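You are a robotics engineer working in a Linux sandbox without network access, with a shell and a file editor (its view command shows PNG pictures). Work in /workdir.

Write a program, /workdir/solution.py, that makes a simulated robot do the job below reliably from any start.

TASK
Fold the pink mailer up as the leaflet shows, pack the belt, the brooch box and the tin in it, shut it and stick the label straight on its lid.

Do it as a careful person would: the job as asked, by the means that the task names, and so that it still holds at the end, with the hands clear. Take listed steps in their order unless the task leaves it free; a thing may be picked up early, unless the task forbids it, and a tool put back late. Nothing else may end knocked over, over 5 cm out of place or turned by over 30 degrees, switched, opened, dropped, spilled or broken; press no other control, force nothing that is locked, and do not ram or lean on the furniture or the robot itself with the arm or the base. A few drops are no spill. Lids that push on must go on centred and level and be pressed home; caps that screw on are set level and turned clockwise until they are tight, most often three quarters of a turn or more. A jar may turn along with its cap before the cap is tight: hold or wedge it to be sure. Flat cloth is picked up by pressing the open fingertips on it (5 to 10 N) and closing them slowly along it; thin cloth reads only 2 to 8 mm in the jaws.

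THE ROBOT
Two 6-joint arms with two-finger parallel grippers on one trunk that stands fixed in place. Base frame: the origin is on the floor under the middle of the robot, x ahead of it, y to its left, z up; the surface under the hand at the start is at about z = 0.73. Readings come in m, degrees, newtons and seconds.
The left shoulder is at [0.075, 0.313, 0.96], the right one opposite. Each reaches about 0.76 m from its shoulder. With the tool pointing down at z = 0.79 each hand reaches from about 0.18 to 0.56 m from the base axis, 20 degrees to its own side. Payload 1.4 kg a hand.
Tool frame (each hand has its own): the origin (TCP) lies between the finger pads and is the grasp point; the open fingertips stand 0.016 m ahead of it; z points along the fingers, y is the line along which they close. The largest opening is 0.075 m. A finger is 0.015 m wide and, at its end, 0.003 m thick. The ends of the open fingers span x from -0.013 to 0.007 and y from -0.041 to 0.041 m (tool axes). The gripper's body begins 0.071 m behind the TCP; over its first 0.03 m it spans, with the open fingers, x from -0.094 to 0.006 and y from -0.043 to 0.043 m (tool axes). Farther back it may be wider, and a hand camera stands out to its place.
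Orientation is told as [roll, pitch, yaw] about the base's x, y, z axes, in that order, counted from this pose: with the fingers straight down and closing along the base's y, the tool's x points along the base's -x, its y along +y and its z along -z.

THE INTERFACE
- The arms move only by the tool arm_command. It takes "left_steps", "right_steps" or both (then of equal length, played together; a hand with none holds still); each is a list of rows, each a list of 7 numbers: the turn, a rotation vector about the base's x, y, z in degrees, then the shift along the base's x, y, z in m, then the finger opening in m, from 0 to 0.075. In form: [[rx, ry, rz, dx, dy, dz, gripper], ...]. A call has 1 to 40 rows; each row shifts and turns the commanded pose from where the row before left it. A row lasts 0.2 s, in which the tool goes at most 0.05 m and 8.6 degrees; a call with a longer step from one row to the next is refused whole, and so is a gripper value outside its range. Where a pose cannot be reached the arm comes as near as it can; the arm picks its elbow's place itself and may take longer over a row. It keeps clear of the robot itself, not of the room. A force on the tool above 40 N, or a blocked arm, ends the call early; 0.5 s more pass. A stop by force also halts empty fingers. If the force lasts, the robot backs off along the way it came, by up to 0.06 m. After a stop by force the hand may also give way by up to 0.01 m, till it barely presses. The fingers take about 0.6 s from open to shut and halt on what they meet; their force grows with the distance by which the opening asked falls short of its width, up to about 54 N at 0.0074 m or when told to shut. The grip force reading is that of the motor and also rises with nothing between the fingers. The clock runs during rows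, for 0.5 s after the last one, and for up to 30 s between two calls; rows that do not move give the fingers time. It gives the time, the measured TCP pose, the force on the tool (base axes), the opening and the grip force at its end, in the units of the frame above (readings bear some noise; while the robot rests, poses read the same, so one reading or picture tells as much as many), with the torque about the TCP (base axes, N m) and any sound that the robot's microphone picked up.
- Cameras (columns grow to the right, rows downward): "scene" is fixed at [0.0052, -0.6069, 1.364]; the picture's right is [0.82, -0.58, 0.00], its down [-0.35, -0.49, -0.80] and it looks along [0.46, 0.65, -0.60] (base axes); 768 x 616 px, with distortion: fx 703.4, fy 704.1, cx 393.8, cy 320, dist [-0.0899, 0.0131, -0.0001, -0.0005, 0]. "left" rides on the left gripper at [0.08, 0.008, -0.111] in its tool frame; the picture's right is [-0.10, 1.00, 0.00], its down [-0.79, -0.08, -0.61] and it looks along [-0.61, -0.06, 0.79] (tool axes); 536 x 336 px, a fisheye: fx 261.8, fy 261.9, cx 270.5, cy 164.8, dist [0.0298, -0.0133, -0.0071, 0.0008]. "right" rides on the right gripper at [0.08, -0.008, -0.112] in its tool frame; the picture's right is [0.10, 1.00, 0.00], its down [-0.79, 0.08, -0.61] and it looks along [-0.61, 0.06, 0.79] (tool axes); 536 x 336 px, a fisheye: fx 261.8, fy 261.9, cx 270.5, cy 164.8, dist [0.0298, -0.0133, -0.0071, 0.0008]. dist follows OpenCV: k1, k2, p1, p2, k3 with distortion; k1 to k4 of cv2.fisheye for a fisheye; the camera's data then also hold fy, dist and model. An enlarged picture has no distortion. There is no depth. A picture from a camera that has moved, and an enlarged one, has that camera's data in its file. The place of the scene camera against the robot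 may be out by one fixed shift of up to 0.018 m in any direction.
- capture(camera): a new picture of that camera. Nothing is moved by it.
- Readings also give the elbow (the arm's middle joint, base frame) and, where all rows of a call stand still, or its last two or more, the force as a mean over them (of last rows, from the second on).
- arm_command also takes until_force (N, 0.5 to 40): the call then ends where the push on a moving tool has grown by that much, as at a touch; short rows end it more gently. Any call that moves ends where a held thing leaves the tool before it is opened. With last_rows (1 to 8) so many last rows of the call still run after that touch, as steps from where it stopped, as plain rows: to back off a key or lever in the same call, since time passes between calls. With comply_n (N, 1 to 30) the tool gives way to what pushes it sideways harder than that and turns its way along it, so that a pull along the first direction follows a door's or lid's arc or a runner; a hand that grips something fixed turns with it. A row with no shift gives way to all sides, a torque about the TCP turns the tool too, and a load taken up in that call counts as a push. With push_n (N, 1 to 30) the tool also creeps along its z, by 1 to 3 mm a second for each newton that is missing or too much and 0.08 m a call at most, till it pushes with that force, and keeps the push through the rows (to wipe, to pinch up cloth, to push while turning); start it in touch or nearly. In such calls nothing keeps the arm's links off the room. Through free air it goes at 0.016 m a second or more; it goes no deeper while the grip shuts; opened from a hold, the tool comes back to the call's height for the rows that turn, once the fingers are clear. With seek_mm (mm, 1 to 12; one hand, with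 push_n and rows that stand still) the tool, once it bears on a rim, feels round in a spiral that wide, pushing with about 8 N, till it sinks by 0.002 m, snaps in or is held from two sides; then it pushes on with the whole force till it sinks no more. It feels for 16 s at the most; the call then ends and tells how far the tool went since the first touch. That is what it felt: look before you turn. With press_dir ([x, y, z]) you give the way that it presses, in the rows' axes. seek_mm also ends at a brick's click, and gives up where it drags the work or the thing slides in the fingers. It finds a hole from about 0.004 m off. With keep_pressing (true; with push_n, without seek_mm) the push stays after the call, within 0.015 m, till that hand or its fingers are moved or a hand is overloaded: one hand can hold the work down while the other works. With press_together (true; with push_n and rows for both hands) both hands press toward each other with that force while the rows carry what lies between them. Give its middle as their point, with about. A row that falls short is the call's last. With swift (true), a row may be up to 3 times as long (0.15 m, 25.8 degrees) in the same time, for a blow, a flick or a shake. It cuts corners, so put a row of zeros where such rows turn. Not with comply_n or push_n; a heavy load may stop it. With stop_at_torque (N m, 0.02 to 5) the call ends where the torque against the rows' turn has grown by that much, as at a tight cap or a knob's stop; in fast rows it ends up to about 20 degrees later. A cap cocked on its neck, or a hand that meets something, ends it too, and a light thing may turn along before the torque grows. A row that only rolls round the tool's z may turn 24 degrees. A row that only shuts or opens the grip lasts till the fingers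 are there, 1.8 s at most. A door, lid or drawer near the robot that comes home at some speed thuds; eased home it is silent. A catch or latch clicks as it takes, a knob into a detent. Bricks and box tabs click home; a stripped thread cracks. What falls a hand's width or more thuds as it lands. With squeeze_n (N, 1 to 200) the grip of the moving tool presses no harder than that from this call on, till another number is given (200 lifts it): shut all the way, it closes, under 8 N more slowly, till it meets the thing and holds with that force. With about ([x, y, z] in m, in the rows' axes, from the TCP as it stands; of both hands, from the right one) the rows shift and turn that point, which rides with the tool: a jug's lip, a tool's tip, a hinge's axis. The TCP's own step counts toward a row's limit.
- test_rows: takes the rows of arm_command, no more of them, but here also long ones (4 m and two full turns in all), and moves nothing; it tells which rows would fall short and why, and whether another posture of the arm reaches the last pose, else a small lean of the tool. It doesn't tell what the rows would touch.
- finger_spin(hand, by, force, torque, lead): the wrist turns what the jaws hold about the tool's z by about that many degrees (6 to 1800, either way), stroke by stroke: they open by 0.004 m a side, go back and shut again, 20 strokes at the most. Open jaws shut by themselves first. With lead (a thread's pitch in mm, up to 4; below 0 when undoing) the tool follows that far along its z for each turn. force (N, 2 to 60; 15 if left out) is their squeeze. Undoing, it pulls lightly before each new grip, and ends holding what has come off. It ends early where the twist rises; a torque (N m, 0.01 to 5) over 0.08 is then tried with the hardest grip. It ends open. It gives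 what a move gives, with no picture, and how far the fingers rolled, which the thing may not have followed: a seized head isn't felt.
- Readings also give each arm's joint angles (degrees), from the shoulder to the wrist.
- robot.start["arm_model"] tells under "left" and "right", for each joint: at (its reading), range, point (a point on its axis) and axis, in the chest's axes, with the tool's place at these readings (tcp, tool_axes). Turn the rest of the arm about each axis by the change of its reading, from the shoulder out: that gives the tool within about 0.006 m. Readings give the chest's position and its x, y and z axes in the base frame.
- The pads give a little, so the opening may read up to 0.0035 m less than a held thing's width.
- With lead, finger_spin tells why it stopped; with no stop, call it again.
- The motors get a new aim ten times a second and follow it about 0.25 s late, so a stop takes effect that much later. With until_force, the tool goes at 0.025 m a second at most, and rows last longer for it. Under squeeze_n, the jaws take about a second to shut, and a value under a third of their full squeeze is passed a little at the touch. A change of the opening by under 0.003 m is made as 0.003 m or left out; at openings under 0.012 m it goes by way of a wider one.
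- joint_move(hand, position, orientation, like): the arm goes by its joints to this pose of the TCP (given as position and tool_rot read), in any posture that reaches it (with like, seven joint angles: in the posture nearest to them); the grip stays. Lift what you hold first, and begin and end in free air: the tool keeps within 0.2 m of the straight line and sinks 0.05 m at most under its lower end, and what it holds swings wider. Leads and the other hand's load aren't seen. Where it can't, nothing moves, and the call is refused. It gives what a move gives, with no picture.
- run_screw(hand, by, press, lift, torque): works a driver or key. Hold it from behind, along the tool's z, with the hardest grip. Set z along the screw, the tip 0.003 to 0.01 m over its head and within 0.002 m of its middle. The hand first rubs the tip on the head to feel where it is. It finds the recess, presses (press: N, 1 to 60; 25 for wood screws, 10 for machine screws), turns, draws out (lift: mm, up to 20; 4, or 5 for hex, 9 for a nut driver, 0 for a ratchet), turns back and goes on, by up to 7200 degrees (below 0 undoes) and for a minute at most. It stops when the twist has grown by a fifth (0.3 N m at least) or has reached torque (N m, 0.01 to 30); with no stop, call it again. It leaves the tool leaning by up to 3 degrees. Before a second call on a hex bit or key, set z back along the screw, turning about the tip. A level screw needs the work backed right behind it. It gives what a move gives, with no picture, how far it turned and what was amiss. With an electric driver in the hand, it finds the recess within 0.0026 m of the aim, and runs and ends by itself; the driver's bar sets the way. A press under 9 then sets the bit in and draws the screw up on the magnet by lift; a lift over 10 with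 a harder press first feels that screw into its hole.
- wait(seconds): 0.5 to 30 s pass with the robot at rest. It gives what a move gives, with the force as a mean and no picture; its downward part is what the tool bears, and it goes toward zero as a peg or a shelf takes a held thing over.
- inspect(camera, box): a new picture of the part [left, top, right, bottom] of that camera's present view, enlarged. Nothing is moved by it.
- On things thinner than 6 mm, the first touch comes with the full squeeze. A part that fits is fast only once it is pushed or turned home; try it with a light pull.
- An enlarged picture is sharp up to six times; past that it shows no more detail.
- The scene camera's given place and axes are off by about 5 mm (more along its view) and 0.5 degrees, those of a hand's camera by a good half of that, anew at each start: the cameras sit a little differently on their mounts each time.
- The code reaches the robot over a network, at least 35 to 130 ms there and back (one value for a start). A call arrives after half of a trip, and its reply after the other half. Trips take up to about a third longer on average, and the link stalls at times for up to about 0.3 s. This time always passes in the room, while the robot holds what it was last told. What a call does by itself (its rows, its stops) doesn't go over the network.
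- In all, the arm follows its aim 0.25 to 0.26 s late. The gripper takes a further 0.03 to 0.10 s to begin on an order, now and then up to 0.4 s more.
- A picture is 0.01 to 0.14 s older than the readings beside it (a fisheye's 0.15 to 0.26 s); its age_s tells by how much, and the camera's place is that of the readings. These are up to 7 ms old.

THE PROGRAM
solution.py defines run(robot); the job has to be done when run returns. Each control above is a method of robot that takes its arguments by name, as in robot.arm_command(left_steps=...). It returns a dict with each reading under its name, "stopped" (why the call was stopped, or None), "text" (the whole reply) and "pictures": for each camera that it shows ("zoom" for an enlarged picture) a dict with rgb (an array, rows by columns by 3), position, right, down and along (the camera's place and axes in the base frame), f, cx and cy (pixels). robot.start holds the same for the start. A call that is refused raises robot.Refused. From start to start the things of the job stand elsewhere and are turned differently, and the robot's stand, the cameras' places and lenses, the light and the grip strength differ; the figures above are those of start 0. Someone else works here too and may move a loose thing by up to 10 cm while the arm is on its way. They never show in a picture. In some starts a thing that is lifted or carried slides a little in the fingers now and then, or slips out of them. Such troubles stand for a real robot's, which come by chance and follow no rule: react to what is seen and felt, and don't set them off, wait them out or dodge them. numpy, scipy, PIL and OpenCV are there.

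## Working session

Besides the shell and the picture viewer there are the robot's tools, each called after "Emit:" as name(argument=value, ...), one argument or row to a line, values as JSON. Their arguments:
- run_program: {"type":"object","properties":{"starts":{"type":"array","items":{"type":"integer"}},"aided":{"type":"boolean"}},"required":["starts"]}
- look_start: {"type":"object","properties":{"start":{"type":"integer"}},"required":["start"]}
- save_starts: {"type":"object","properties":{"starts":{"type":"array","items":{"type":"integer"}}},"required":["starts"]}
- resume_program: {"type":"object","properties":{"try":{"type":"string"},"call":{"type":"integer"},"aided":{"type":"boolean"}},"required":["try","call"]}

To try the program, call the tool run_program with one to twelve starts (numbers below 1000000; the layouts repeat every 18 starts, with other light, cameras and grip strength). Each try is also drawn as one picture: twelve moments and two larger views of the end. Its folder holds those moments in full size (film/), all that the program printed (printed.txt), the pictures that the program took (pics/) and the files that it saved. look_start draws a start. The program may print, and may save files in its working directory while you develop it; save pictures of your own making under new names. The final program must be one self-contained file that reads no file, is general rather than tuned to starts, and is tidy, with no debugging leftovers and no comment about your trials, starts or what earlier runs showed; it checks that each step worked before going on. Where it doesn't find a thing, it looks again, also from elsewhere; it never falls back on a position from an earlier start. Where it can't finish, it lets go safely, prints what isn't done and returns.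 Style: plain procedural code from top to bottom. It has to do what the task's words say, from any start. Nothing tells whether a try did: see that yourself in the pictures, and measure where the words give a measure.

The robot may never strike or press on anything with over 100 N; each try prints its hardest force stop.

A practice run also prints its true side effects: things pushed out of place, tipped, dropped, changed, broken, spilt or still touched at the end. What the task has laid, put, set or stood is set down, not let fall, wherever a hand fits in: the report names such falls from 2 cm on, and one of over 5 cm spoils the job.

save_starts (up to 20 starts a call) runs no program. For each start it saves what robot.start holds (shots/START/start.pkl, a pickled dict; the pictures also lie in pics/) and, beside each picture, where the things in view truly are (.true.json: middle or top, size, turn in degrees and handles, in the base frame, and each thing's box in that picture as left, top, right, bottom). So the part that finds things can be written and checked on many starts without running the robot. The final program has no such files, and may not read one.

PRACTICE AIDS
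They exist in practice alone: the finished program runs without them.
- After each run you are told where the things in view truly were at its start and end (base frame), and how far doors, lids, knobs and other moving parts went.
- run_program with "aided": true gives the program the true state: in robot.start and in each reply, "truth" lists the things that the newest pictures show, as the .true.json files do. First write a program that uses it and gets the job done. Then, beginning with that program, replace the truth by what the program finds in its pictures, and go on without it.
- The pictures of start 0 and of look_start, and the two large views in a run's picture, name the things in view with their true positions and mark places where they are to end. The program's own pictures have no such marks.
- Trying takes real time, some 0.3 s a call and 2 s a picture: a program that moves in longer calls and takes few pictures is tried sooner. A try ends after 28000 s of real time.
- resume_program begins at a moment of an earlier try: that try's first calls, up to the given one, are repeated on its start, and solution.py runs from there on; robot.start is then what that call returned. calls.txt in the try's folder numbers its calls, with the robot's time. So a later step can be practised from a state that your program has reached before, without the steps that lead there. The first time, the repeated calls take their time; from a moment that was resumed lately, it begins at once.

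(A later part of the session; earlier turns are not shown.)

View /workdir/tmp/a.png

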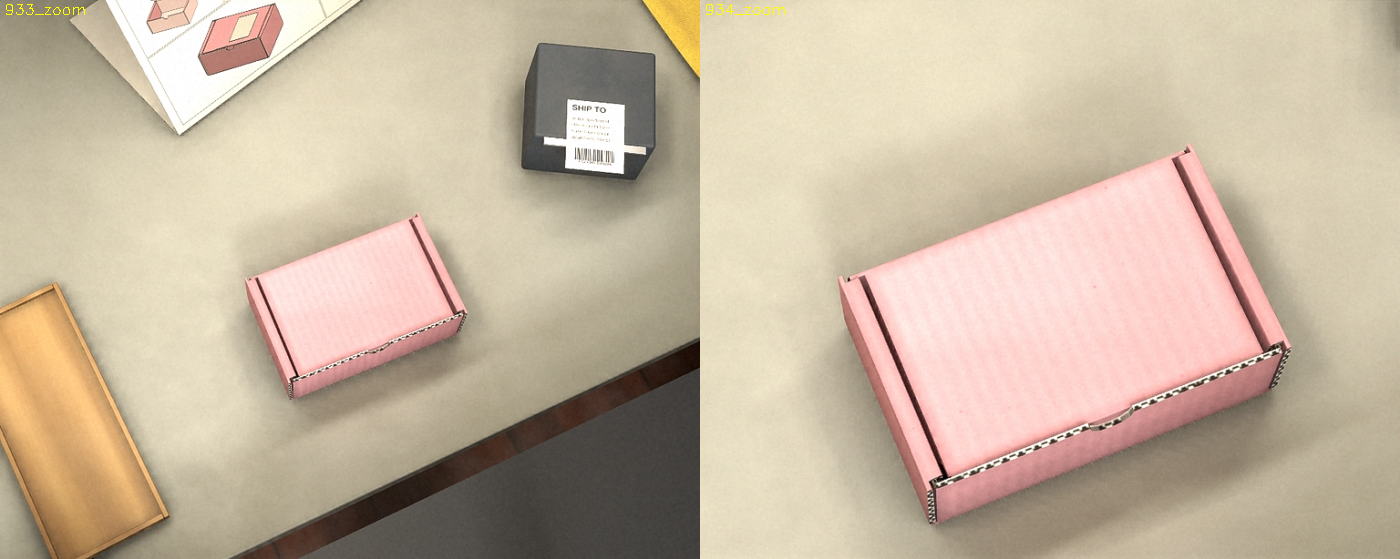

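```bash
cd /workdir; ls; wc -l src/*.py exp.py exp2.py dev/*.py devwrap.py; cat build.sh
```

```text
build.sh
dev
devwrap.py
dry.py
exp.py
exp2.py
lib0.py
mont.py
pics
r.sh
res.sh
runs
shots
solution.py
src
start0
tmp
vis0.py
  153 src/10_geometry.py
  161 src/20_motion.py
  318 src/30_model.py
  233 src/40_vision.py
   88 src/50_start.py
   64 src/60_moves.py
  194 exp.py
  135 exp2.py
   17 dev/cal.py
   24 dev/cal2.py
   52 dev/devlib.py
   44 dev/dry.py
   35 dev/explain.py
   11 dev/fr.py
    7 dev/grip.py
   13 dev/lag.py
   21 dev/lay.py
   17 dev/ld.py
    5 dev/lib.py
   17 dev/rect.py
   10 dev/rep.py
   35 dev/s_back.py
   27 dev/s_blade.py
   21 dev/s_pry.py
   31 dev/stiff.py
   32 dev/t_ba.py
   14 dev/t_search.py
    9 dev/tips.py
   13 dev/trk.py
   31 devwrap.py
 1832 total
#!/bin/bash
# build.sh [run call]   (STOP=n: stop before step n)
cd /workdir
if [ -n "$1" ]; then R="('$(ls -d /workdir/runs/$1*|head -1)',$2)"; else R=None; fi
(cat src/*.py dev/devlib.py ${EXP-exp.py}; echo; echo "RESUME=$R; STOP=${STOP-99}"; cat devwrap.py) > solution.py
```

```bash
cd /workdir; cat src/10_geometry.py src/20_motion.py src/30_model.py
```

```text
"""Fold a roll-end mailer, pack three things in it, shut it and label it.

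Lengths are in millimetres and angles in degrees, except where the robot is spoken to.
The mailer's own frame has its origin on the table under the middle of its base,
X to the right, Y toward the lid and Z up.
"""
import cv2
import numpy as np
from scipy.optimize import least_squares
from scipy.spatial import ConvexHull
from scipy.spatial.transform import Rotation

HANDS = ("left", "right")
UP = np.array([0.0, 0.0, 1.0])
STATE = {}


class Failed(Exception):
    """A step did not work and cannot be mended."""


# ---------------------------------------------------------------- small geometry

def sin(a):
    return np.sin(np.radians(a))


def cos(a):
    return np.cos(np.radians(a))


def vec(*v):
    return np.array(v, float)


def unit(v):
    v = np.asarray(v, float)
    return v / np.linalg.norm(v, axis=-1, keepdims=True)


def dot(a, b):
    return (a * b).sum(-1, keepdims=True)


def cross(a, b):
    return a[..., [1, 2, 0]] * b[..., [2, 0, 1]] - a[..., [2, 0, 1]] * b[..., [1, 2, 0]]


def angle_of(x, y):
    return np.degrees(np.arctan2(y, x))


def skew(v):
    return vec([0, -v[2], v[1]], [v[2], 0, -v[0]], [-v[1], v[0], 0])


def turn(rotvec):
    """Rotation matrix of a rotation vector."""
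    angle = np.linalg.norm(rotvec)
    if angle < 1e-9:
        return np.eye(3)
    k = skew(np.asarray(rotvec, float) / angle)
    return np.eye(3) + sin(angle) * k + (1 - cos(angle)) * k @ k


def rotvec(R):
    return np.degrees(Rotation.from_matrix(R).as_rotvec())


def axes(z, x):
    """Tool axes with the fingers along z and the camera's side as near to x as can be."""
    z = unit(z)
    x = unit(x - z * dot(z, x))
    return np.stack([x, cross(z, x), z], -1)


def wrap(angle, period=360):
    return (angle + period / 2) % period - period / 2


# ---------------------------------------------------------------- the arms' kinematics
# A pose is that of the middle of the fingertips, which stand TIP ahead of the robot's TCP.
# These functions take one pose or an array of them.

TIP = 16.0
SIDE = {"left": -1, "right": 1}
SHOULDER = {"left": vec(60, 300, 960), "right": vec(60, -300, 960)}
UPPER_ARM, FOREARM, WRIST, HAND, ROLL_OFFSET, ELBOW_BEND = 264.0, 252.3, 74.0, 182.1, 44.5, 13.75
JOINT_LOW = vec(-148, -88, ELBOW_BEND, -88, 2, -118)
JOINT_HIGH = vec(173, 118, 175, 88, 178, 118)
STIFFNESS = vec(80, 80, 80, 10, 10, 10) * np.pi / 180      # N m a degree
TOOL_DOWN = np.diag([-1.0, 1.0, -1.0])


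def forward(hand, q):
    """Fingertip position, tool axes, joint axes and joint points at the joint angles q."""
    s = SIDE[hand]
    q = np.split(q, 6, -1)
    out = cos(s * q[0]) * (1, 0, 0) + sin(s * q[0]) * (0, 1, 0)
    across = cross(UP, out)
    a1 = 90 - q[1]
    a2 = a1 - q[2] + ELBOW_BEND
    a3 = a2 - q[3] - ELBOW_BEND
    shoulder = SHOULDER[hand] + 20 * out
    elbow = shoulder + UPPER_ARM * (cos(a1) * out + sin(a1) * UP)
    wrist = elbow + FOREARM * (cos(a2) * out + sin(a2) * UP)
    link = cos(a3) * out + sin(a3) * UP
    centre = wrist + WRIST * link
    k = cross(link, across)
    z = cos(s * (90 - q[4])) * link + sin(s * (90 - q[4])) * across
    x = -cos(s * q[5]) * k - sin(s * q[5]) * cross(z, k)
    return (centre + HAND * z + ROLL_OFFSET * x, np.stack([x, cross(z, x), z], -1),
            np.stack([s * UP + 0 * z, across, across, across, -s * k, s * z], -2),
            np.stack([SHOULDER[hand] + 0 * z, shoulder, elbow, wrist, centre, centre], -2))


def inverse(hand, p, R):
    """Joint angles for a pose, and how far they keep from their limits (below 0: out of reach)."""
    s = SIDE[hand]
    x, z = R[..., 0], R[..., 2]
    centre = p - HAND * z - ROLL_OFFSET * x - SHOULDER[hand]
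    out = unit(centre * (1, 1, 0))
    across = cross(UP, out)
    link = unit(z - across * dot(z, across))
    wrist = centre - WRIST * link
    r, h = dot(wrist, out) - 20, wrist[..., 2:]
    span = np.hypot(r, h)
    bend = np.arccos(np.clip((UPPER_ARM ** 2 + span ** 2 - FOREARM ** 2) / (2 * UPPER_ARM * span), -1, 1))
    a1 = angle_of(r, h) + np.degrees(bend)
    a2 = angle_of(r - UPPER_ARM * cos(a1), h - UPPER_ARM * sin(a1))
    a3 = angle_of(dot(link, out), link[..., 2:])
    k = cross(link, across)
    q = np.concatenate([s * angle_of(out[..., :1], out[..., 1:2]), 90 - a1, a1 - a2 + ELBOW_BEND,
                        wrap(a2 - a3 - ELBOW_BEND), 90 - s * angle_of(dot(z, link), dot(z, across)),
                        s * angle_of(-dot(x, k), -dot(x, cross(z, k)))], -1)
    return q, np.concatenate([q - JOINT_LOW, JOINT_HIGH - q, UPPER_ARM + FOREARM - span], -1).min(-1)


def jacobian(hand, q, point=None):
    """Shift (mm) and turn (degrees) of a point on the tool for a degree of each joint."""
    p, _, joint_axes, points = forward(hand, q)
    levers = (p if point is None else point)[..., None, :] - points
    return np.concatenate([np.radians(cross(joint_axes, levers)), joint_axes], -1).swapaxes(-1, -2)


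def gravity_torque(hand, q):
    """Rough torque (N m) that the arm's own weight puts on each joint."""
    _, R, joint_axes, points = forward(hand, q)
    centres = (points + np.roll(points, -1, -2)) / 2
    centres[..., 5, :] = points[..., 5, :] + R @ vec(10, 0, 70)
    borne = np.triu(np.ones((6, 6))) * 9.81 * vec(0, 1.2, 1.0, 0.45, 0.35, 0.7)
    levers = borne @ centres - borne.sum(1)[:, None] * points
    return dot(cross(levers, -UP), joint_axes)[..., 0] / 1000


# ---------------------------------------------------------------- moving the arms
# Paths are planned for the true fingertips. The commands differ from them by the calibrated
# errors of the joints, by what the soft joints need to push with a given force, and by their friction.

ARM = {}
# Rows: the joints' offsets, their sag for each N m, and the shift and turn of the camera on its mount.
USUAL_ERRORS = np.array([[0] * 6, [0, 0.06, 0.07, 0.45, 0.4, 0], [0] * 6], float)
ERROR_SPREAD = np.array([[2] * 6, [0, 0.03, 0.05, 0.2, 0.2, 0], [3, 3, 3, 0.3, 0.3, 0.3]])
FLEX = vec(0.06, 0.06, 0.07, 0.45, 0.4, 0.4)             # degrees a N m by which the links give, unseen by the motors
FRICTION = vec(0.2, 0.45, 0.4, 0.35, 0.25, 0.25)       # degrees by which a joint trails its command
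MOST_LAG = vec(7.5, 7.5, 7.5, 11, 11, 11)                # degrees by which a command may lead a joint


def start_arms(robot):
    STATE.update(robot=robot, reply=robot.start)
    for hand in HANDS:
        ARM[hand] = dict(zip(("offset", "sag", "mount"), USUAL_ERRORS))
        restart_arm(hand, 1000 * robot.start[hand + "_finger_gap"])


def pose(p, R, gap=0.0, force=(0, 0, 0), finger=0):
    """A waypoint. With finger +1 or -1, p is the end of that finger's pad instead of the middle."""
    return dict(p=np.asarray(p, float) - finger * gap / 2 * R[..., 1], R=R, gap=float(gap),
                force=np.asarray(force, float), torque=np.zeros(3), finger=finger)


def read_pose(hand):
    reply = STATE["reply"]
    R = Rotation.from_euler("xyz", reply[hand + "_tool_rot"], degrees=True).as_matrix() @ TOOL_DOWN
    return 1000 * vec(*reply[hand + "_position"]) + TIP * R[:, 2], R


def read_joints(hand):
    return inverse(hand, *read_pose(hand))[0]


def joint_error(hand, q, load=0.0):
    """By how much the joints truly stand off their readings, while they push with these torques."""
    return ARM[hand]["offset"] + ARM[hand]["sag"] * gravity_torque(hand, q) - FLEX * load


def true_pose(hand):
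    q = read_joints(hand)
    return forward(hand, q + joint_error(hand, q, ARM[hand]["load"]))[:2]


def read_gap(hand):
    return 1000 * STATE["reply"][hand + "_finger_gap"]


def restart_arm(hand, gap):
    """Take the pose that the arm reads as the one it is commanded to, as after a stop."""
    ARM[hand].update(command=read_pose(hand), q=read_joints(hand), drift=np.zeros(6), trim=np.zeros(6), load=0.0)
    ARM[hand]["aim"] = pose(*true_pose(hand), min(gap, 75))


def between(a, b, t):
    w = {k: a[k] + t * (b[k] - a[k]) for k in ("p", "gap", "force", "torque", "finger")}
    return {**b, **w, "R": turn(t * rotvec(b["R"] @ a["R"].T)) @ a["R"]}


def push_torque(hand, q, way):
    """The joints' torques for a waypoint's force; less if the arm would lag so far as to count as blocked."""
    contact = way["p"] + way["finger"] * way["gap"] / 2 * way["R"][..., 1]
    torque = np.r_[np.degrees(way["force"]) / 1000, way["torque"]] @ jacobian(hand, q, contact)
    return torque / np.maximum(1, np.abs(torque / STIFFNESS / MOST_LAG).max(-1, keepdims=True))


def as_commanded(hand, way):
    """The pose that the robot is told for a waypoint, which is the one that its own guard looks at."""
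    q = inverse(hand, way["p"], way["R"])[0]
    torque = push_torque(hand, q, way)
    return pose(*forward(hand, q - joint_error(hand, q, torque) + torque / STIFFNESS)[:2], way["gap"])


def rows_to(hand, way):
    """The rows of arm_command that take a hand to one waypoint close by."""
    arm = ARM[hand]
    q, margin = inverse(hand, way["p"], way["R"])
    if margin < 0:
        raise Failed(f"a place is out of the {hand} arm's reach")
    torque = push_torque(hand, q, way)
    q = q - joint_error(hand, q, torque)
    arm["drift"] = np.clip(arm["drift"] + (q - arm["q"]) / 0.25, -1, 1)
    arm["trim"] = arm["trim"] * np.exp(-np.abs(q - arm["q"]) / 3)
    p, R = forward(hand, q + torque / STIFFNESS + FRICTION * arm["drift"] + arm["trim"])[:2]
    p0, R0 = arm["command"]
    shift = (p - TIP * R[:, 2]) - (p0 - TIP * R0[:, 2])
    arm.update(command=(p, R), aim=way, q=q, load=torque)
    return [*rotvec(R @ R0.T), *(shift / 1000), float(np.clip(way.get("shut", way["gap"]), 0, 75)) / 1000]


def send(rows, **options):
    """Play rows; those that are too long for the robot are split."""
    plan = {hand: [] for hand in rows}
    for step in zip(*rows.values()):
        parts = int(max(max(np.linalg.norm(r[:3]) / 8.4, np.linalg.norm(r[3:6]) / 0.048) for r in step)) + 1
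        for hand, r in zip(rows, step):
            plan[hand] += [[float(v) / parts for v in r[:6]] + [r[6]]] * parts
    count = len(next(iter(plan.values())))
    for first in range(0, count, 40):
        steps = {hand + "_steps": r[first:first + 40] for hand, r in plan.items()}
        verdict = STATE["robot"].test_rows(**steps)["text"]
        if "fall short" in verdict:
            note("SHORT", verdict)  #dev
            raise Failed("the arms cannot make a move: " + verdict)
        STATE["reply"] = STATE["robot"].arm_command(**steps, **options)
        if STATE["reply"]["stopped"]:
            note("STOP", STATE["reply"]["stopped"])  #dev
            for hand in rows:
                restart_arm(hand, ARM[hand]["aim"]["gap"])
            return False
    return True


def move(paths, speed=20.0, spin=6.0, push=4.0, rest=1, **options):
    """Lead one hand or both through waypoints, at so many mm, degrees and newtons a row. False if stopped."""
    paths = {hand: [ARM[hand]["aim"]] + (path if isinstance(path, list) else [path]) for hand, path in paths.items()}
    longest = max(map(len, paths.values()))
    paths = {hand: path + path[-1:] * (longest - len(path)) for hand, path in paths.items()}
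    rows = {hand: [] for hand in paths}
    for i in range(1, longest):
        count = max(max(np.linalg.norm(path[i]["p"] - path[i - 1]["p"]) / speed,
                        np.linalg.norm(rotvec(path[i]["R"] @ path[i - 1]["R"].T)) / spin,
                        np.linalg.norm(path[i]["force"] - path[i - 1]["force"]) / push,
                        abs(path[i]["gap"] - path[i - 1]["gap"]) / 25) for path in paths.values())
        count = max(1, int(np.ceil(count - 1e-6)))
        for hand, path in paths.items():
            rows[hand] += [rows_to(hand, between(path[i - 1], path[i], (k + 1) / count)) for k in range(count)]
    for hand in rows:
        rows[hand] += [[0.0] * 6 + rows[hand][-1][6:]] * rest
    return send(rows, **options)


def jump(hand, way):
    """Go by the joints to a pose in free air; this also tells the robot the exact command."""
    q = inverse(hand, way["p"], way["R"])[0]
    q = q - joint_error(hand, q)
    p, R = forward(hand, q)[:2]
    STATE["reply"] = STATE["robot"].joint_move(
        hand=hand, position=[float(v) for v in (p - TIP * R[:, 2]) / 1000],
        orientation=[float(v) for v in Rotation.from_matrix(R @ TOOL_DOWN).as_euler("xyz", degrees=True)],
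        like=[float(v) for v in np.insert(q, 2, 0)])
    ARM[hand].update(command=(p, R), aim=dict(way, gap=ARM[hand]["aim"]["gap"]), q=q, drift=np.zeros(6), trim=np.zeros(6))


def settle(hand, tolerance=1.0):
    """In free air, nudge the joints until the fingertips are where they are meant to be."""
    arm = ARM[hand]
    for _ in range(4):
        lag = arm["q"] - read_joints(hand)
        slope = jacobian(hand, arm["q"])[:3]
        if np.linalg.norm(slope @ lag) < tolerance:
            break
        large = np.linalg.norm(slope * lag, axis=0) > tolerance / 2
        arm["trim"] = arm["trim"] + np.where(large & (lag * arm["drift"] > 0), lag, 0)
        arm["drift"] = np.where(large, np.sign(lag), arm["drift"])
        send({hand: [rows_to(hand, arm["aim"])]})
    note("settle", hand, _, jacobian(hand, arm["q"])[:3] @ (arm["q"] - read_joints(hand)))  #dev


# ---------------------------------------------------------------- the mailer as hinged panels

CARD = 3.0
TABLE = 730.0
MAILER = dict(place=vec(380, -60, TABLE), yaw=-90.0, folds={})


def circle(x, y, radius, first, last, count):
    return [(x + radius * cos(a), y + radius * sin(a)) for a in np.linspace(first, last, count)]


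def mirror(points, sx=1, sy=1):
    """Mirrored points, still anticlockwise."""
    return [(sx * x, sy * y) for x, y in points][::sx * sy]


def edge_samples(lines):
    """Points (x, y, dx, dy) about 4 mm apart along the lines."""
    samples = []
    for line in lines:
        for a, b in zip(np.array(line[:-1], float), np.array(line[1:], float)):
            count = max(1, round(np.linalg.norm(b - a) / 4))
            samples += [[*(a + (b - a) * (i + 0.5) / count), *unit(b - a)] for i in range(count)]
    return np.array(samples).reshape(-1, 4)


def blank_panels():
    """Each panel's parent, crease, outline and cut edges on the flat blank."""
    panels = {}

    def add(name, parent, crease, outline, cuts):
        panels[name] = dict(parent=parent, crease=vec(*crease, 0), outline=np.array(outline, float),
                            out=np.sign(vec(*crease, 0)), cuts=edge_samples(cuts), hull=ConvexHull(outline).equations)

    slot = [(79.3, 16.8), (79.3, 39.5), (84.3, 39.5), (84.3, 16.8), (79.3, 16.8)]
    rim = [(-85, -114.7), *circle(0, -114.7, 11, 180, 0, 7), (85, -114.7)]
    tuck = [(72.5, 218.5), *circle(52, 253, 20.5, 0, 90, 5)]
    tuck += mirror(tuck, -1)
    ear = [(85, 57), (130.5, 57), (134.3, 61.5), (134.3, 96.8), (109.5, 111.2), (85, 112.4)]
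    wing = [(77.5, 117.5), (85, 118.7), (96.7, 124.4), (109.5, 135.4), (120.3, 148.7), (128.6, 162), (128.6, 194),
            (77.5, 212.4)]
    outer = [(88, -55.3), (149.5, -55.3), (149.5, 55.3), (88, 55.3)]
    inner = [(156.5, -51), (214.5, -48.2), (214.5, 48.2), (156.5, 51)]
    add("base", None, (0, 0), [(-88, -54), (88, -54), (88, 54), (-88, 54)],
        [mirror(slot, sx, sy) for sx in (1, -1) for sy in (1, -1)])
    add("front wall", "base", (0, -54), [(-85, -54), *rim, (85, -54)], [rim])
    add("back wall", "base", (0, 54), [(85, 54), (85, 115), (-85, 115), (-85, 54)], [])
    add("lid", "back wall", (0, 115), [(77.5, 115), (77.5, 218.5), (-77.5, 218.5), (-77.5, 115)], [])
    add("tuck", "lid", (0, 218.5), tuck, [tuck])
    for side, s in SIDE.items():
        add(side + " front ear", "front wall", (85 * s, 0), mirror(ear, s, -1), [mirror(ear, s, -1)])
        add(side + " back ear", "back wall", (85 * s, 0), mirror(ear, s), [mirror(ear, s)])
        add(side + " lid wing", "lid", (77.5 * s, 0), mirror(wing, s), [mirror(wing, s)])
        add(side + " outer wall", "base", (88 * s, 0), mirror(outer, s),
            [mirror([(95, -55.3), outer[1]], s, sy) for sy in (1, -1)])
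        add(side + " wall top", side + " outer wall", (149.5 * s, 0),
            mirror([(149.5, -51), inner[0], inner[3], (149.5, 51)], s), [])
        add(side + " inner wall", side + " wall top", (156.5 * s, 0), mirror(inner, s),
            [mirror(inner[:2] + [(214.5, -39)], s, sy) for sy in (1, -1)] + [mirror([(214.5, -16), (214.5, 16)], s)])
    return panels


PANELS = blank_panels()


def panel_frames(mailer):
    """For each panel (R, t): a point of the flat blank's middle plane lies at R @ point + t."""
    frames = {"base": (turn(mailer["yaw"] * UP), mailer["place"] + CARD / 2 * UP)}
    for name, panel in PANELS.items():
        if panel["parent"]:
            R0, t0 = frames[panel["parent"]]
            R = turn(cross(panel["out"], UP) * mailer["folds"].get(name, 0))
            frames[name] = (R0 @ R, t0 + R0 @ (panel["crease"] - R @ panel["crease"]))
    return frames


def within(outline, points):
    a, b = outline, np.roll(outline, -1, 0)
    x, y = points[:, :1], points[:, 1:2]
    crossing = x < (b[:, 0] - a[:, 0]) * (y - a[:, 1]) / (b[:, 1] - a[:, 1] + 1e-9) + a[:, 0]
    return (((a[:, 1] > y) != (b[:, 1] > y)) & crossing).sum(1) % 2 == 1


def first_hit(frames, eye, points):
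    """Where the rays from the eye first meet card: 1 at the points themselves, infinite if nowhere."""
    nearest = np.full(len(points), np.inf)
    for name, (R, t) in frames.items():
        e, q = (eye - t) @ R, (points - t) @ R
        along = (np.sign(e[2]) * CARD / 2 - e[2]) / (q[:, 2] - e[2] + 1e-9)
        met = (along > 0) & within(PANELS[name]["outline"], e + along[:, None] * (q - e))
        nearest = np.where(met, np.minimum(along, nearest), nearest)
    return nearest


def on_mailer(*point):
    return MAILER["place"] + along_mailer(*point)


def along_mailer(*direction):
    return turn(MAILER["yaw"] * UP) @ vec(*direction)


def in_mailer(point):
    return (point - MAILER["place"]) @ turn(MAILER["yaw"] * UP)


def folded(changes=()):
    """The panels' frames as they are, or as they would be with some folds changed."""
    return panel_frames({**MAILER, "folds": {**MAILER["folds"], **dict(changes)}})


# ---------------------------------------------------------------- room for the hands

def gripper_balls():
    """Rows (x, y, z, radius, finger) that roughly fill the shut gripper, from its fingertips."""
    balls = []
    for z, half in ((-3, 1.6), (-10, 2.3), (-19, 3.4), (-30, 5), (-42, 7.5), (-55, 10.5), (-70, 13.5)):
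        far = np.interp(-z, (0, 51, 71), (-6, -55, -94))
        for x in np.linspace(6 - half, far + half, 2 + int((6 - far) / 18)):
            balls += [(x, s * half, z, half, s) for s in (1, -1)]
    balls += [(x, y, -102, 17, 0) for x in (-9, -33, -56, -79) for y in (-27, 0, 27)]
    balls += [(-ROLL_OFFSET, 0, z, 36, 0) for z in (-130, -155, -182)]
    balls += [(x, 0, -140, 12, 0) for x in (5, 30, 55)] + [(84, 0, -135, 24, 0)]
    return np.array(balls)


GRIPPER = gripper_balls()
RADII = np.r_[GRIPPER[:, 3], 38, [46] * 5]
# The room that each ball should keep from the card, which the fingertips are meant to touch.
CARD_ROOM = np.r_[np.minimum(-0.22 * GRIPPER[:, 2] - 3, 18), [18] * 6]
# Boxes are (middle, yaw, half size).
BODY = [(vec(0, 0, 829), 0.0, vec(155, 480, 21)), (vec(60, 300, 900), 0.0, vec(55, 55, 70)),
        (vec(60, -300, 900), 0.0, vec(55, 55, 70))]
ROOM = {}


def arm_balls(hand, way):
    """Middles of the balls round the gripper, the wrist and the forearm."""
    local = GRIPPER[:, :3] + np.outer(GRIPPER[:, 4], (0, way["gap"] / 2, 0))
    _, _, joint_axes, joints = forward(hand, inverse(hand, way["p"], way["R"])[0])
    motor = joints[..., 4:5, :] - 64 * SIDE[hand] * joint_axes[..., 4:5, :]
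    links = vec([0, 0.5, 0.5], [0, 1, 0], [0.2, 0.8, 0], [0.4, 0.6, 0], [0.6, 0.4, 0]) @ joints[..., 2:5, :]
    return np.concatenate([way["p"][..., None, :] + local @ way["R"].swapaxes(-1, -2), motor, links], -2)


def box_gaps(balls, boxes):
    return np.min([np.linalg.norm(np.maximum(np.abs((balls - middle) @ turn(yaw * UP)) - half, 0), axis=-1)
                   for middle, yaw, half in boxes], 0) - RADII


def hand_gaps(balls, others):
    squares = dot(balls, balls) + dot(others, others)[:, 0] - 2 * balls @ others.T
    return (np.sqrt(np.abs(squares)) - RADII).min(-1) - RADII


def card_gaps(balls, frames):
    least = balls[..., 2] - MAILER["place"][2]
    for name, (R, t) in frames.items():
        hull, local = PANELS[name]["hull"], (balls - t) @ R
        aside = np.maximum((local[..., :2] @ hull[:, :2].T + hull[:, 2]).max(-1), 0)
        least = np.minimum(least, np.hypot(aside, local[..., 2]) - CARD / 2)
    return least - RADII


def other(hand):
    return HANDS[1 - HANDS.index(hand)]


def room_gaps(hand, way, beside):
    """For each ball, how far it keeps from the robot, the things about and the other hand's poses beside it."""
    order = as_commanded(hand, way)
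    balls, told = arm_balls(hand, way), arm_balls(hand, order)
    gaps = [box_gaps(balls, BODY + list(ROOM.values())), box_gaps(told, BODY)]
    for theirs in beside:
        gaps += [hand_gaps(balls, arm_balls(other(hand), theirs)) - 6,
                 hand_gaps(told, arm_balls(other(hand), as_commanded(other(hand), theirs)))]
    return np.min(gaps, 0)


def crowding(hand, way, shapes, beside=None):
    """How short of room a pose is, or each of an array of them; infinite if it cannot be taken."""
    order = as_commanded(hand, way)
    joints = np.minimum(inverse(hand, way["p"], way["R"])[1], inverse(hand, order["p"], order["R"])[1])
    short = 20 - room_gaps(hand, way, [ARM[other(hand)]["aim"]] if beside is None else beside)
    balls = arm_balls(hand, way)
    for frames in shapes:
        short = np.maximum(short, CARD_ROOM - card_gaps(balls, frames))
    short = np.maximum(np.concatenate([short, 24 - 2 * joints[..., None]], -1), 0)
    return np.where(short.max(-1) < 18, short.max(-1) ** 2 + 0.2 * (short ** 2).sum(-1), np.inf)


def roomiest(hand, paths, shapes=None, beside=None):
    """Of several paths, the first with enough room, or else the one with the most."""
    best, least = None, np.inf
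    for path in paths:
        cost = max(crowding(hand, way, [folded()] if shapes is None else shapes, beside) for way in path)
        if cost < least:
            best, least = path, cost
        if least < 40:
            break
    note("room", hand, least)  #dev
    if best is None:
        raise Failed(f"there is no room for the {hand} hand to work")
    return best


def home(hand, gap=0.0):
    return pose(vec(250, -380 * SIDE[hand], 940), TOOL_DOWN, gap)


def clearance(hand, way, bulk=0.0):
    """How far an arm keeps from everything, with a thing of some bulk at its fingertips."""
    gaps = np.minimum(card_gaps(arm_balls(hand, way), folded()), room_gaps(hand, way, [ARM[other(hand)]["aim"]]))
    return (gaps - bulk * (CARD_ROOM < 0)).min(-1)


def travel(hand, goal, rest=1, bulk=0.0):
    """Go through free air to a pose, by a detour if the straight way in the joints is not clear."""
    start = ARM[hand]["aim"]
    (first, _), (last, margin), (away, _) = (inverse(hand, w["p"], w["R"]) for w in (start, goal, home(hand)))
    if margin < 0:
        raise Failed(f"a place is out of the {hand} arm's reach")
    ends = [(w["p"], min(clearance(hand, w, bulk), 25) - 3) for w in (start, goal)]
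    chance = np.random.default_rng(0)
    for attempt in range(400):
        pull = min(0.3 + attempt / 16, 1)
        leads = [inverse(hand, w["p"] + pull * (chance.uniform(0, 70) * UP - chance.uniform(0, 90) * w["R"][:, 2]), w["R"])[0]
                 for w in (start, goal)]
        vias = [q + pull * chance.uniform(0, 1) * (away - q) * (1, 1, 1, 1, 1, chance.uniform(0, 1))
                + pull * chance.normal(0, 8, 6) for q in leads]
        vias = [leads[0], *vias, leads[1]] if attempt % 2 == 0 else leads
        corners = [first] + [np.clip(q, JOINT_LOW + 3, JOINT_HIGH - 3) for q in vias if attempt] + [last]
        joints = np.vstack([np.linspace(a, b, int(np.abs((b - a) / vec(4, 4, 4, 7, 7, 8)).max()) + 2)[1:]
                            for a, b in zip(corners[:-1], corners[1:])])
        p, R = forward(hand, joints)[:2]
        gain = 0.15 if attempt < 150 else 0.05
        needed = np.minimum(22, np.minimum(*(c + gain * np.linalg.norm(p - end, axis=1) for end, c in ends)))
        if (clearance(hand, pose(p, R, goal["gap"]), bulk) > needed).all():
            if not move({hand: [dict(goal, p=a, R=b) for a, b in zip(p, R)]}, speed=45, spin=8.3, rest=rest):
                raise Failed(f"the {hand} arm met something on its way")
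            return
    raise Failed(f"there is no free way for the {hand} arm")


# ---------------------------------------------------------------- how to hold the hand along a stroke

def all_stances():
    """Tool axes in the mailer's frame, about 15 degrees apart, from straight down to nearly level."""
    stances = []
    for tilt, step in ((0, 360), (12, 45), (23, 30), (34, 15), (45, 15), (56, 15), (66, 15)):
        for heading in range(0, 360, step):
            lean = turn(tilt * cross(vec(cos(heading), sin(heading), 0), UP))
            stances += [lean @ turn(spin * UP) @ TOOL_DOWN for spin in range(0, 360, 15)]
    return np.array(stances)


STANCES = all_stances()
CAMERA_SIDE, JAW_LINE, POINTING = STANCES.transpose(2, 0, 1)


def knot(point, push=(0, 0, 0), folds=(), force=(0, 0, 0), gap=0.0, finger=0, only=True, panel=None):
    """A place, in the mailer's frame, where a fingertip touches a panel while it pushes one way."""
    return dict(point=vec(*point), push=vec(*push), shapes=[folded(f) for f in (folds if isinstance(folds, list) else [folds])],
                force=vec(*force), gap=gap, finger=finger, only=np.broadcast_to(only, len(STANCES)), panel=panel)


def overlap(hand, k, way):
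    """How far the fingers would reach through the panel that their tip is to push."""
    (R, t), hull = k["shapes"][0][k["panel"]], PANELS[k["panel"]]["hull"]
    local = (arm_balls(hand, way) - t) @ R
    aside = (local[..., :2] @ hull[:, :2].T + hull[:, 2]).max(-1)
    depth = np.sign(along_mailer(*k["push"]) @ R[:, 2]) * local[..., 2] + CARD / 2
    return np.maximum(np.minimum(depth, 3 - aside) + RADII, 0)[..., np.flatnonzero(GRIPPER[:, 4])].max(-1)


def knot_pose(k, stance):
    """The fingertip stands back from the card by what it measures that way."""
    back = np.abs(k["push"] @ STANCES[stance]) @ (4.5, 1.5 if k["finger"] else 3.0, 0)
    return pose(MAILER["place"] + (k["point"] - back[..., None] * k["push"]) @ turn(MAILER["yaw"] * UP).T,
                turn(MAILER["yaw"] * UP) @ STANCES[stance], k["gap"], along_mailer(*k["force"]), k["finger"])


def knot_costs(hand, k, beside=None):
    """The stances that can be taken at a knot, how short of room they are, and their joint angles."""
    stances = np.flatnonzero(k["only"])
    way = knot_pose(k, stances)
    q, margin = inverse(hand, way["p"], way["R"])
    stances, q = stances[margin > 3], q[margin > 3]
    way = knot_pose(k, stances)
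    cost = crowding(hand, way, k["shapes"], beside) + (4 * overlap(hand, k, way) ** 2 if k["panel"] else 0)
    best = np.argsort(cost)[:min(500, np.isfinite(cost).sum())]
    return stances[best], cost[best], q[best]


def plan(hand, knots, beside=None):
    """Waypoints through the knots, with the hand turned so that it has room and turns little."""
    layers = []
    for k in knots:
        stances, cost, q = knot_costs(hand, k, beside)
        before = None
        if layers and len(stances):
            last, total, last_q, _ = layers[-1]
            cosines = (STANCES[stances].reshape(-1, 9) @ STANCES[last].reshape(-1, 9).T - 1) / 2
            swing = np.degrees(np.arccos(np.clip(cosines, -1, 1)))
            steps = total + np.where((swing < 25) & (np.abs(q[:, None] - last_q).max(2) < 45), 0.1 * swing ** 2, np.inf)
            before, cost = steps.argmin(1), cost + steps.min(1)
        if not np.isfinite(cost).any():
            note("no plan at", len(layers), k["point"], len(stances))  #dev
            raise Failed(f"there is no room for the {hand} hand to work")
        layers.append((stances, cost, q, before))
    ways, choice = [], layers[-1][1].argmin()
    note("plan", hand, layers[-1][1].min())  #dev
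    for k, (stances, _, _, before) in zip(knots[::-1], layers[::-1]):
        ways.insert(0, knot_pose(k, stances[choice]))
        choice = None if before is None else before[choice]
    return ways
```

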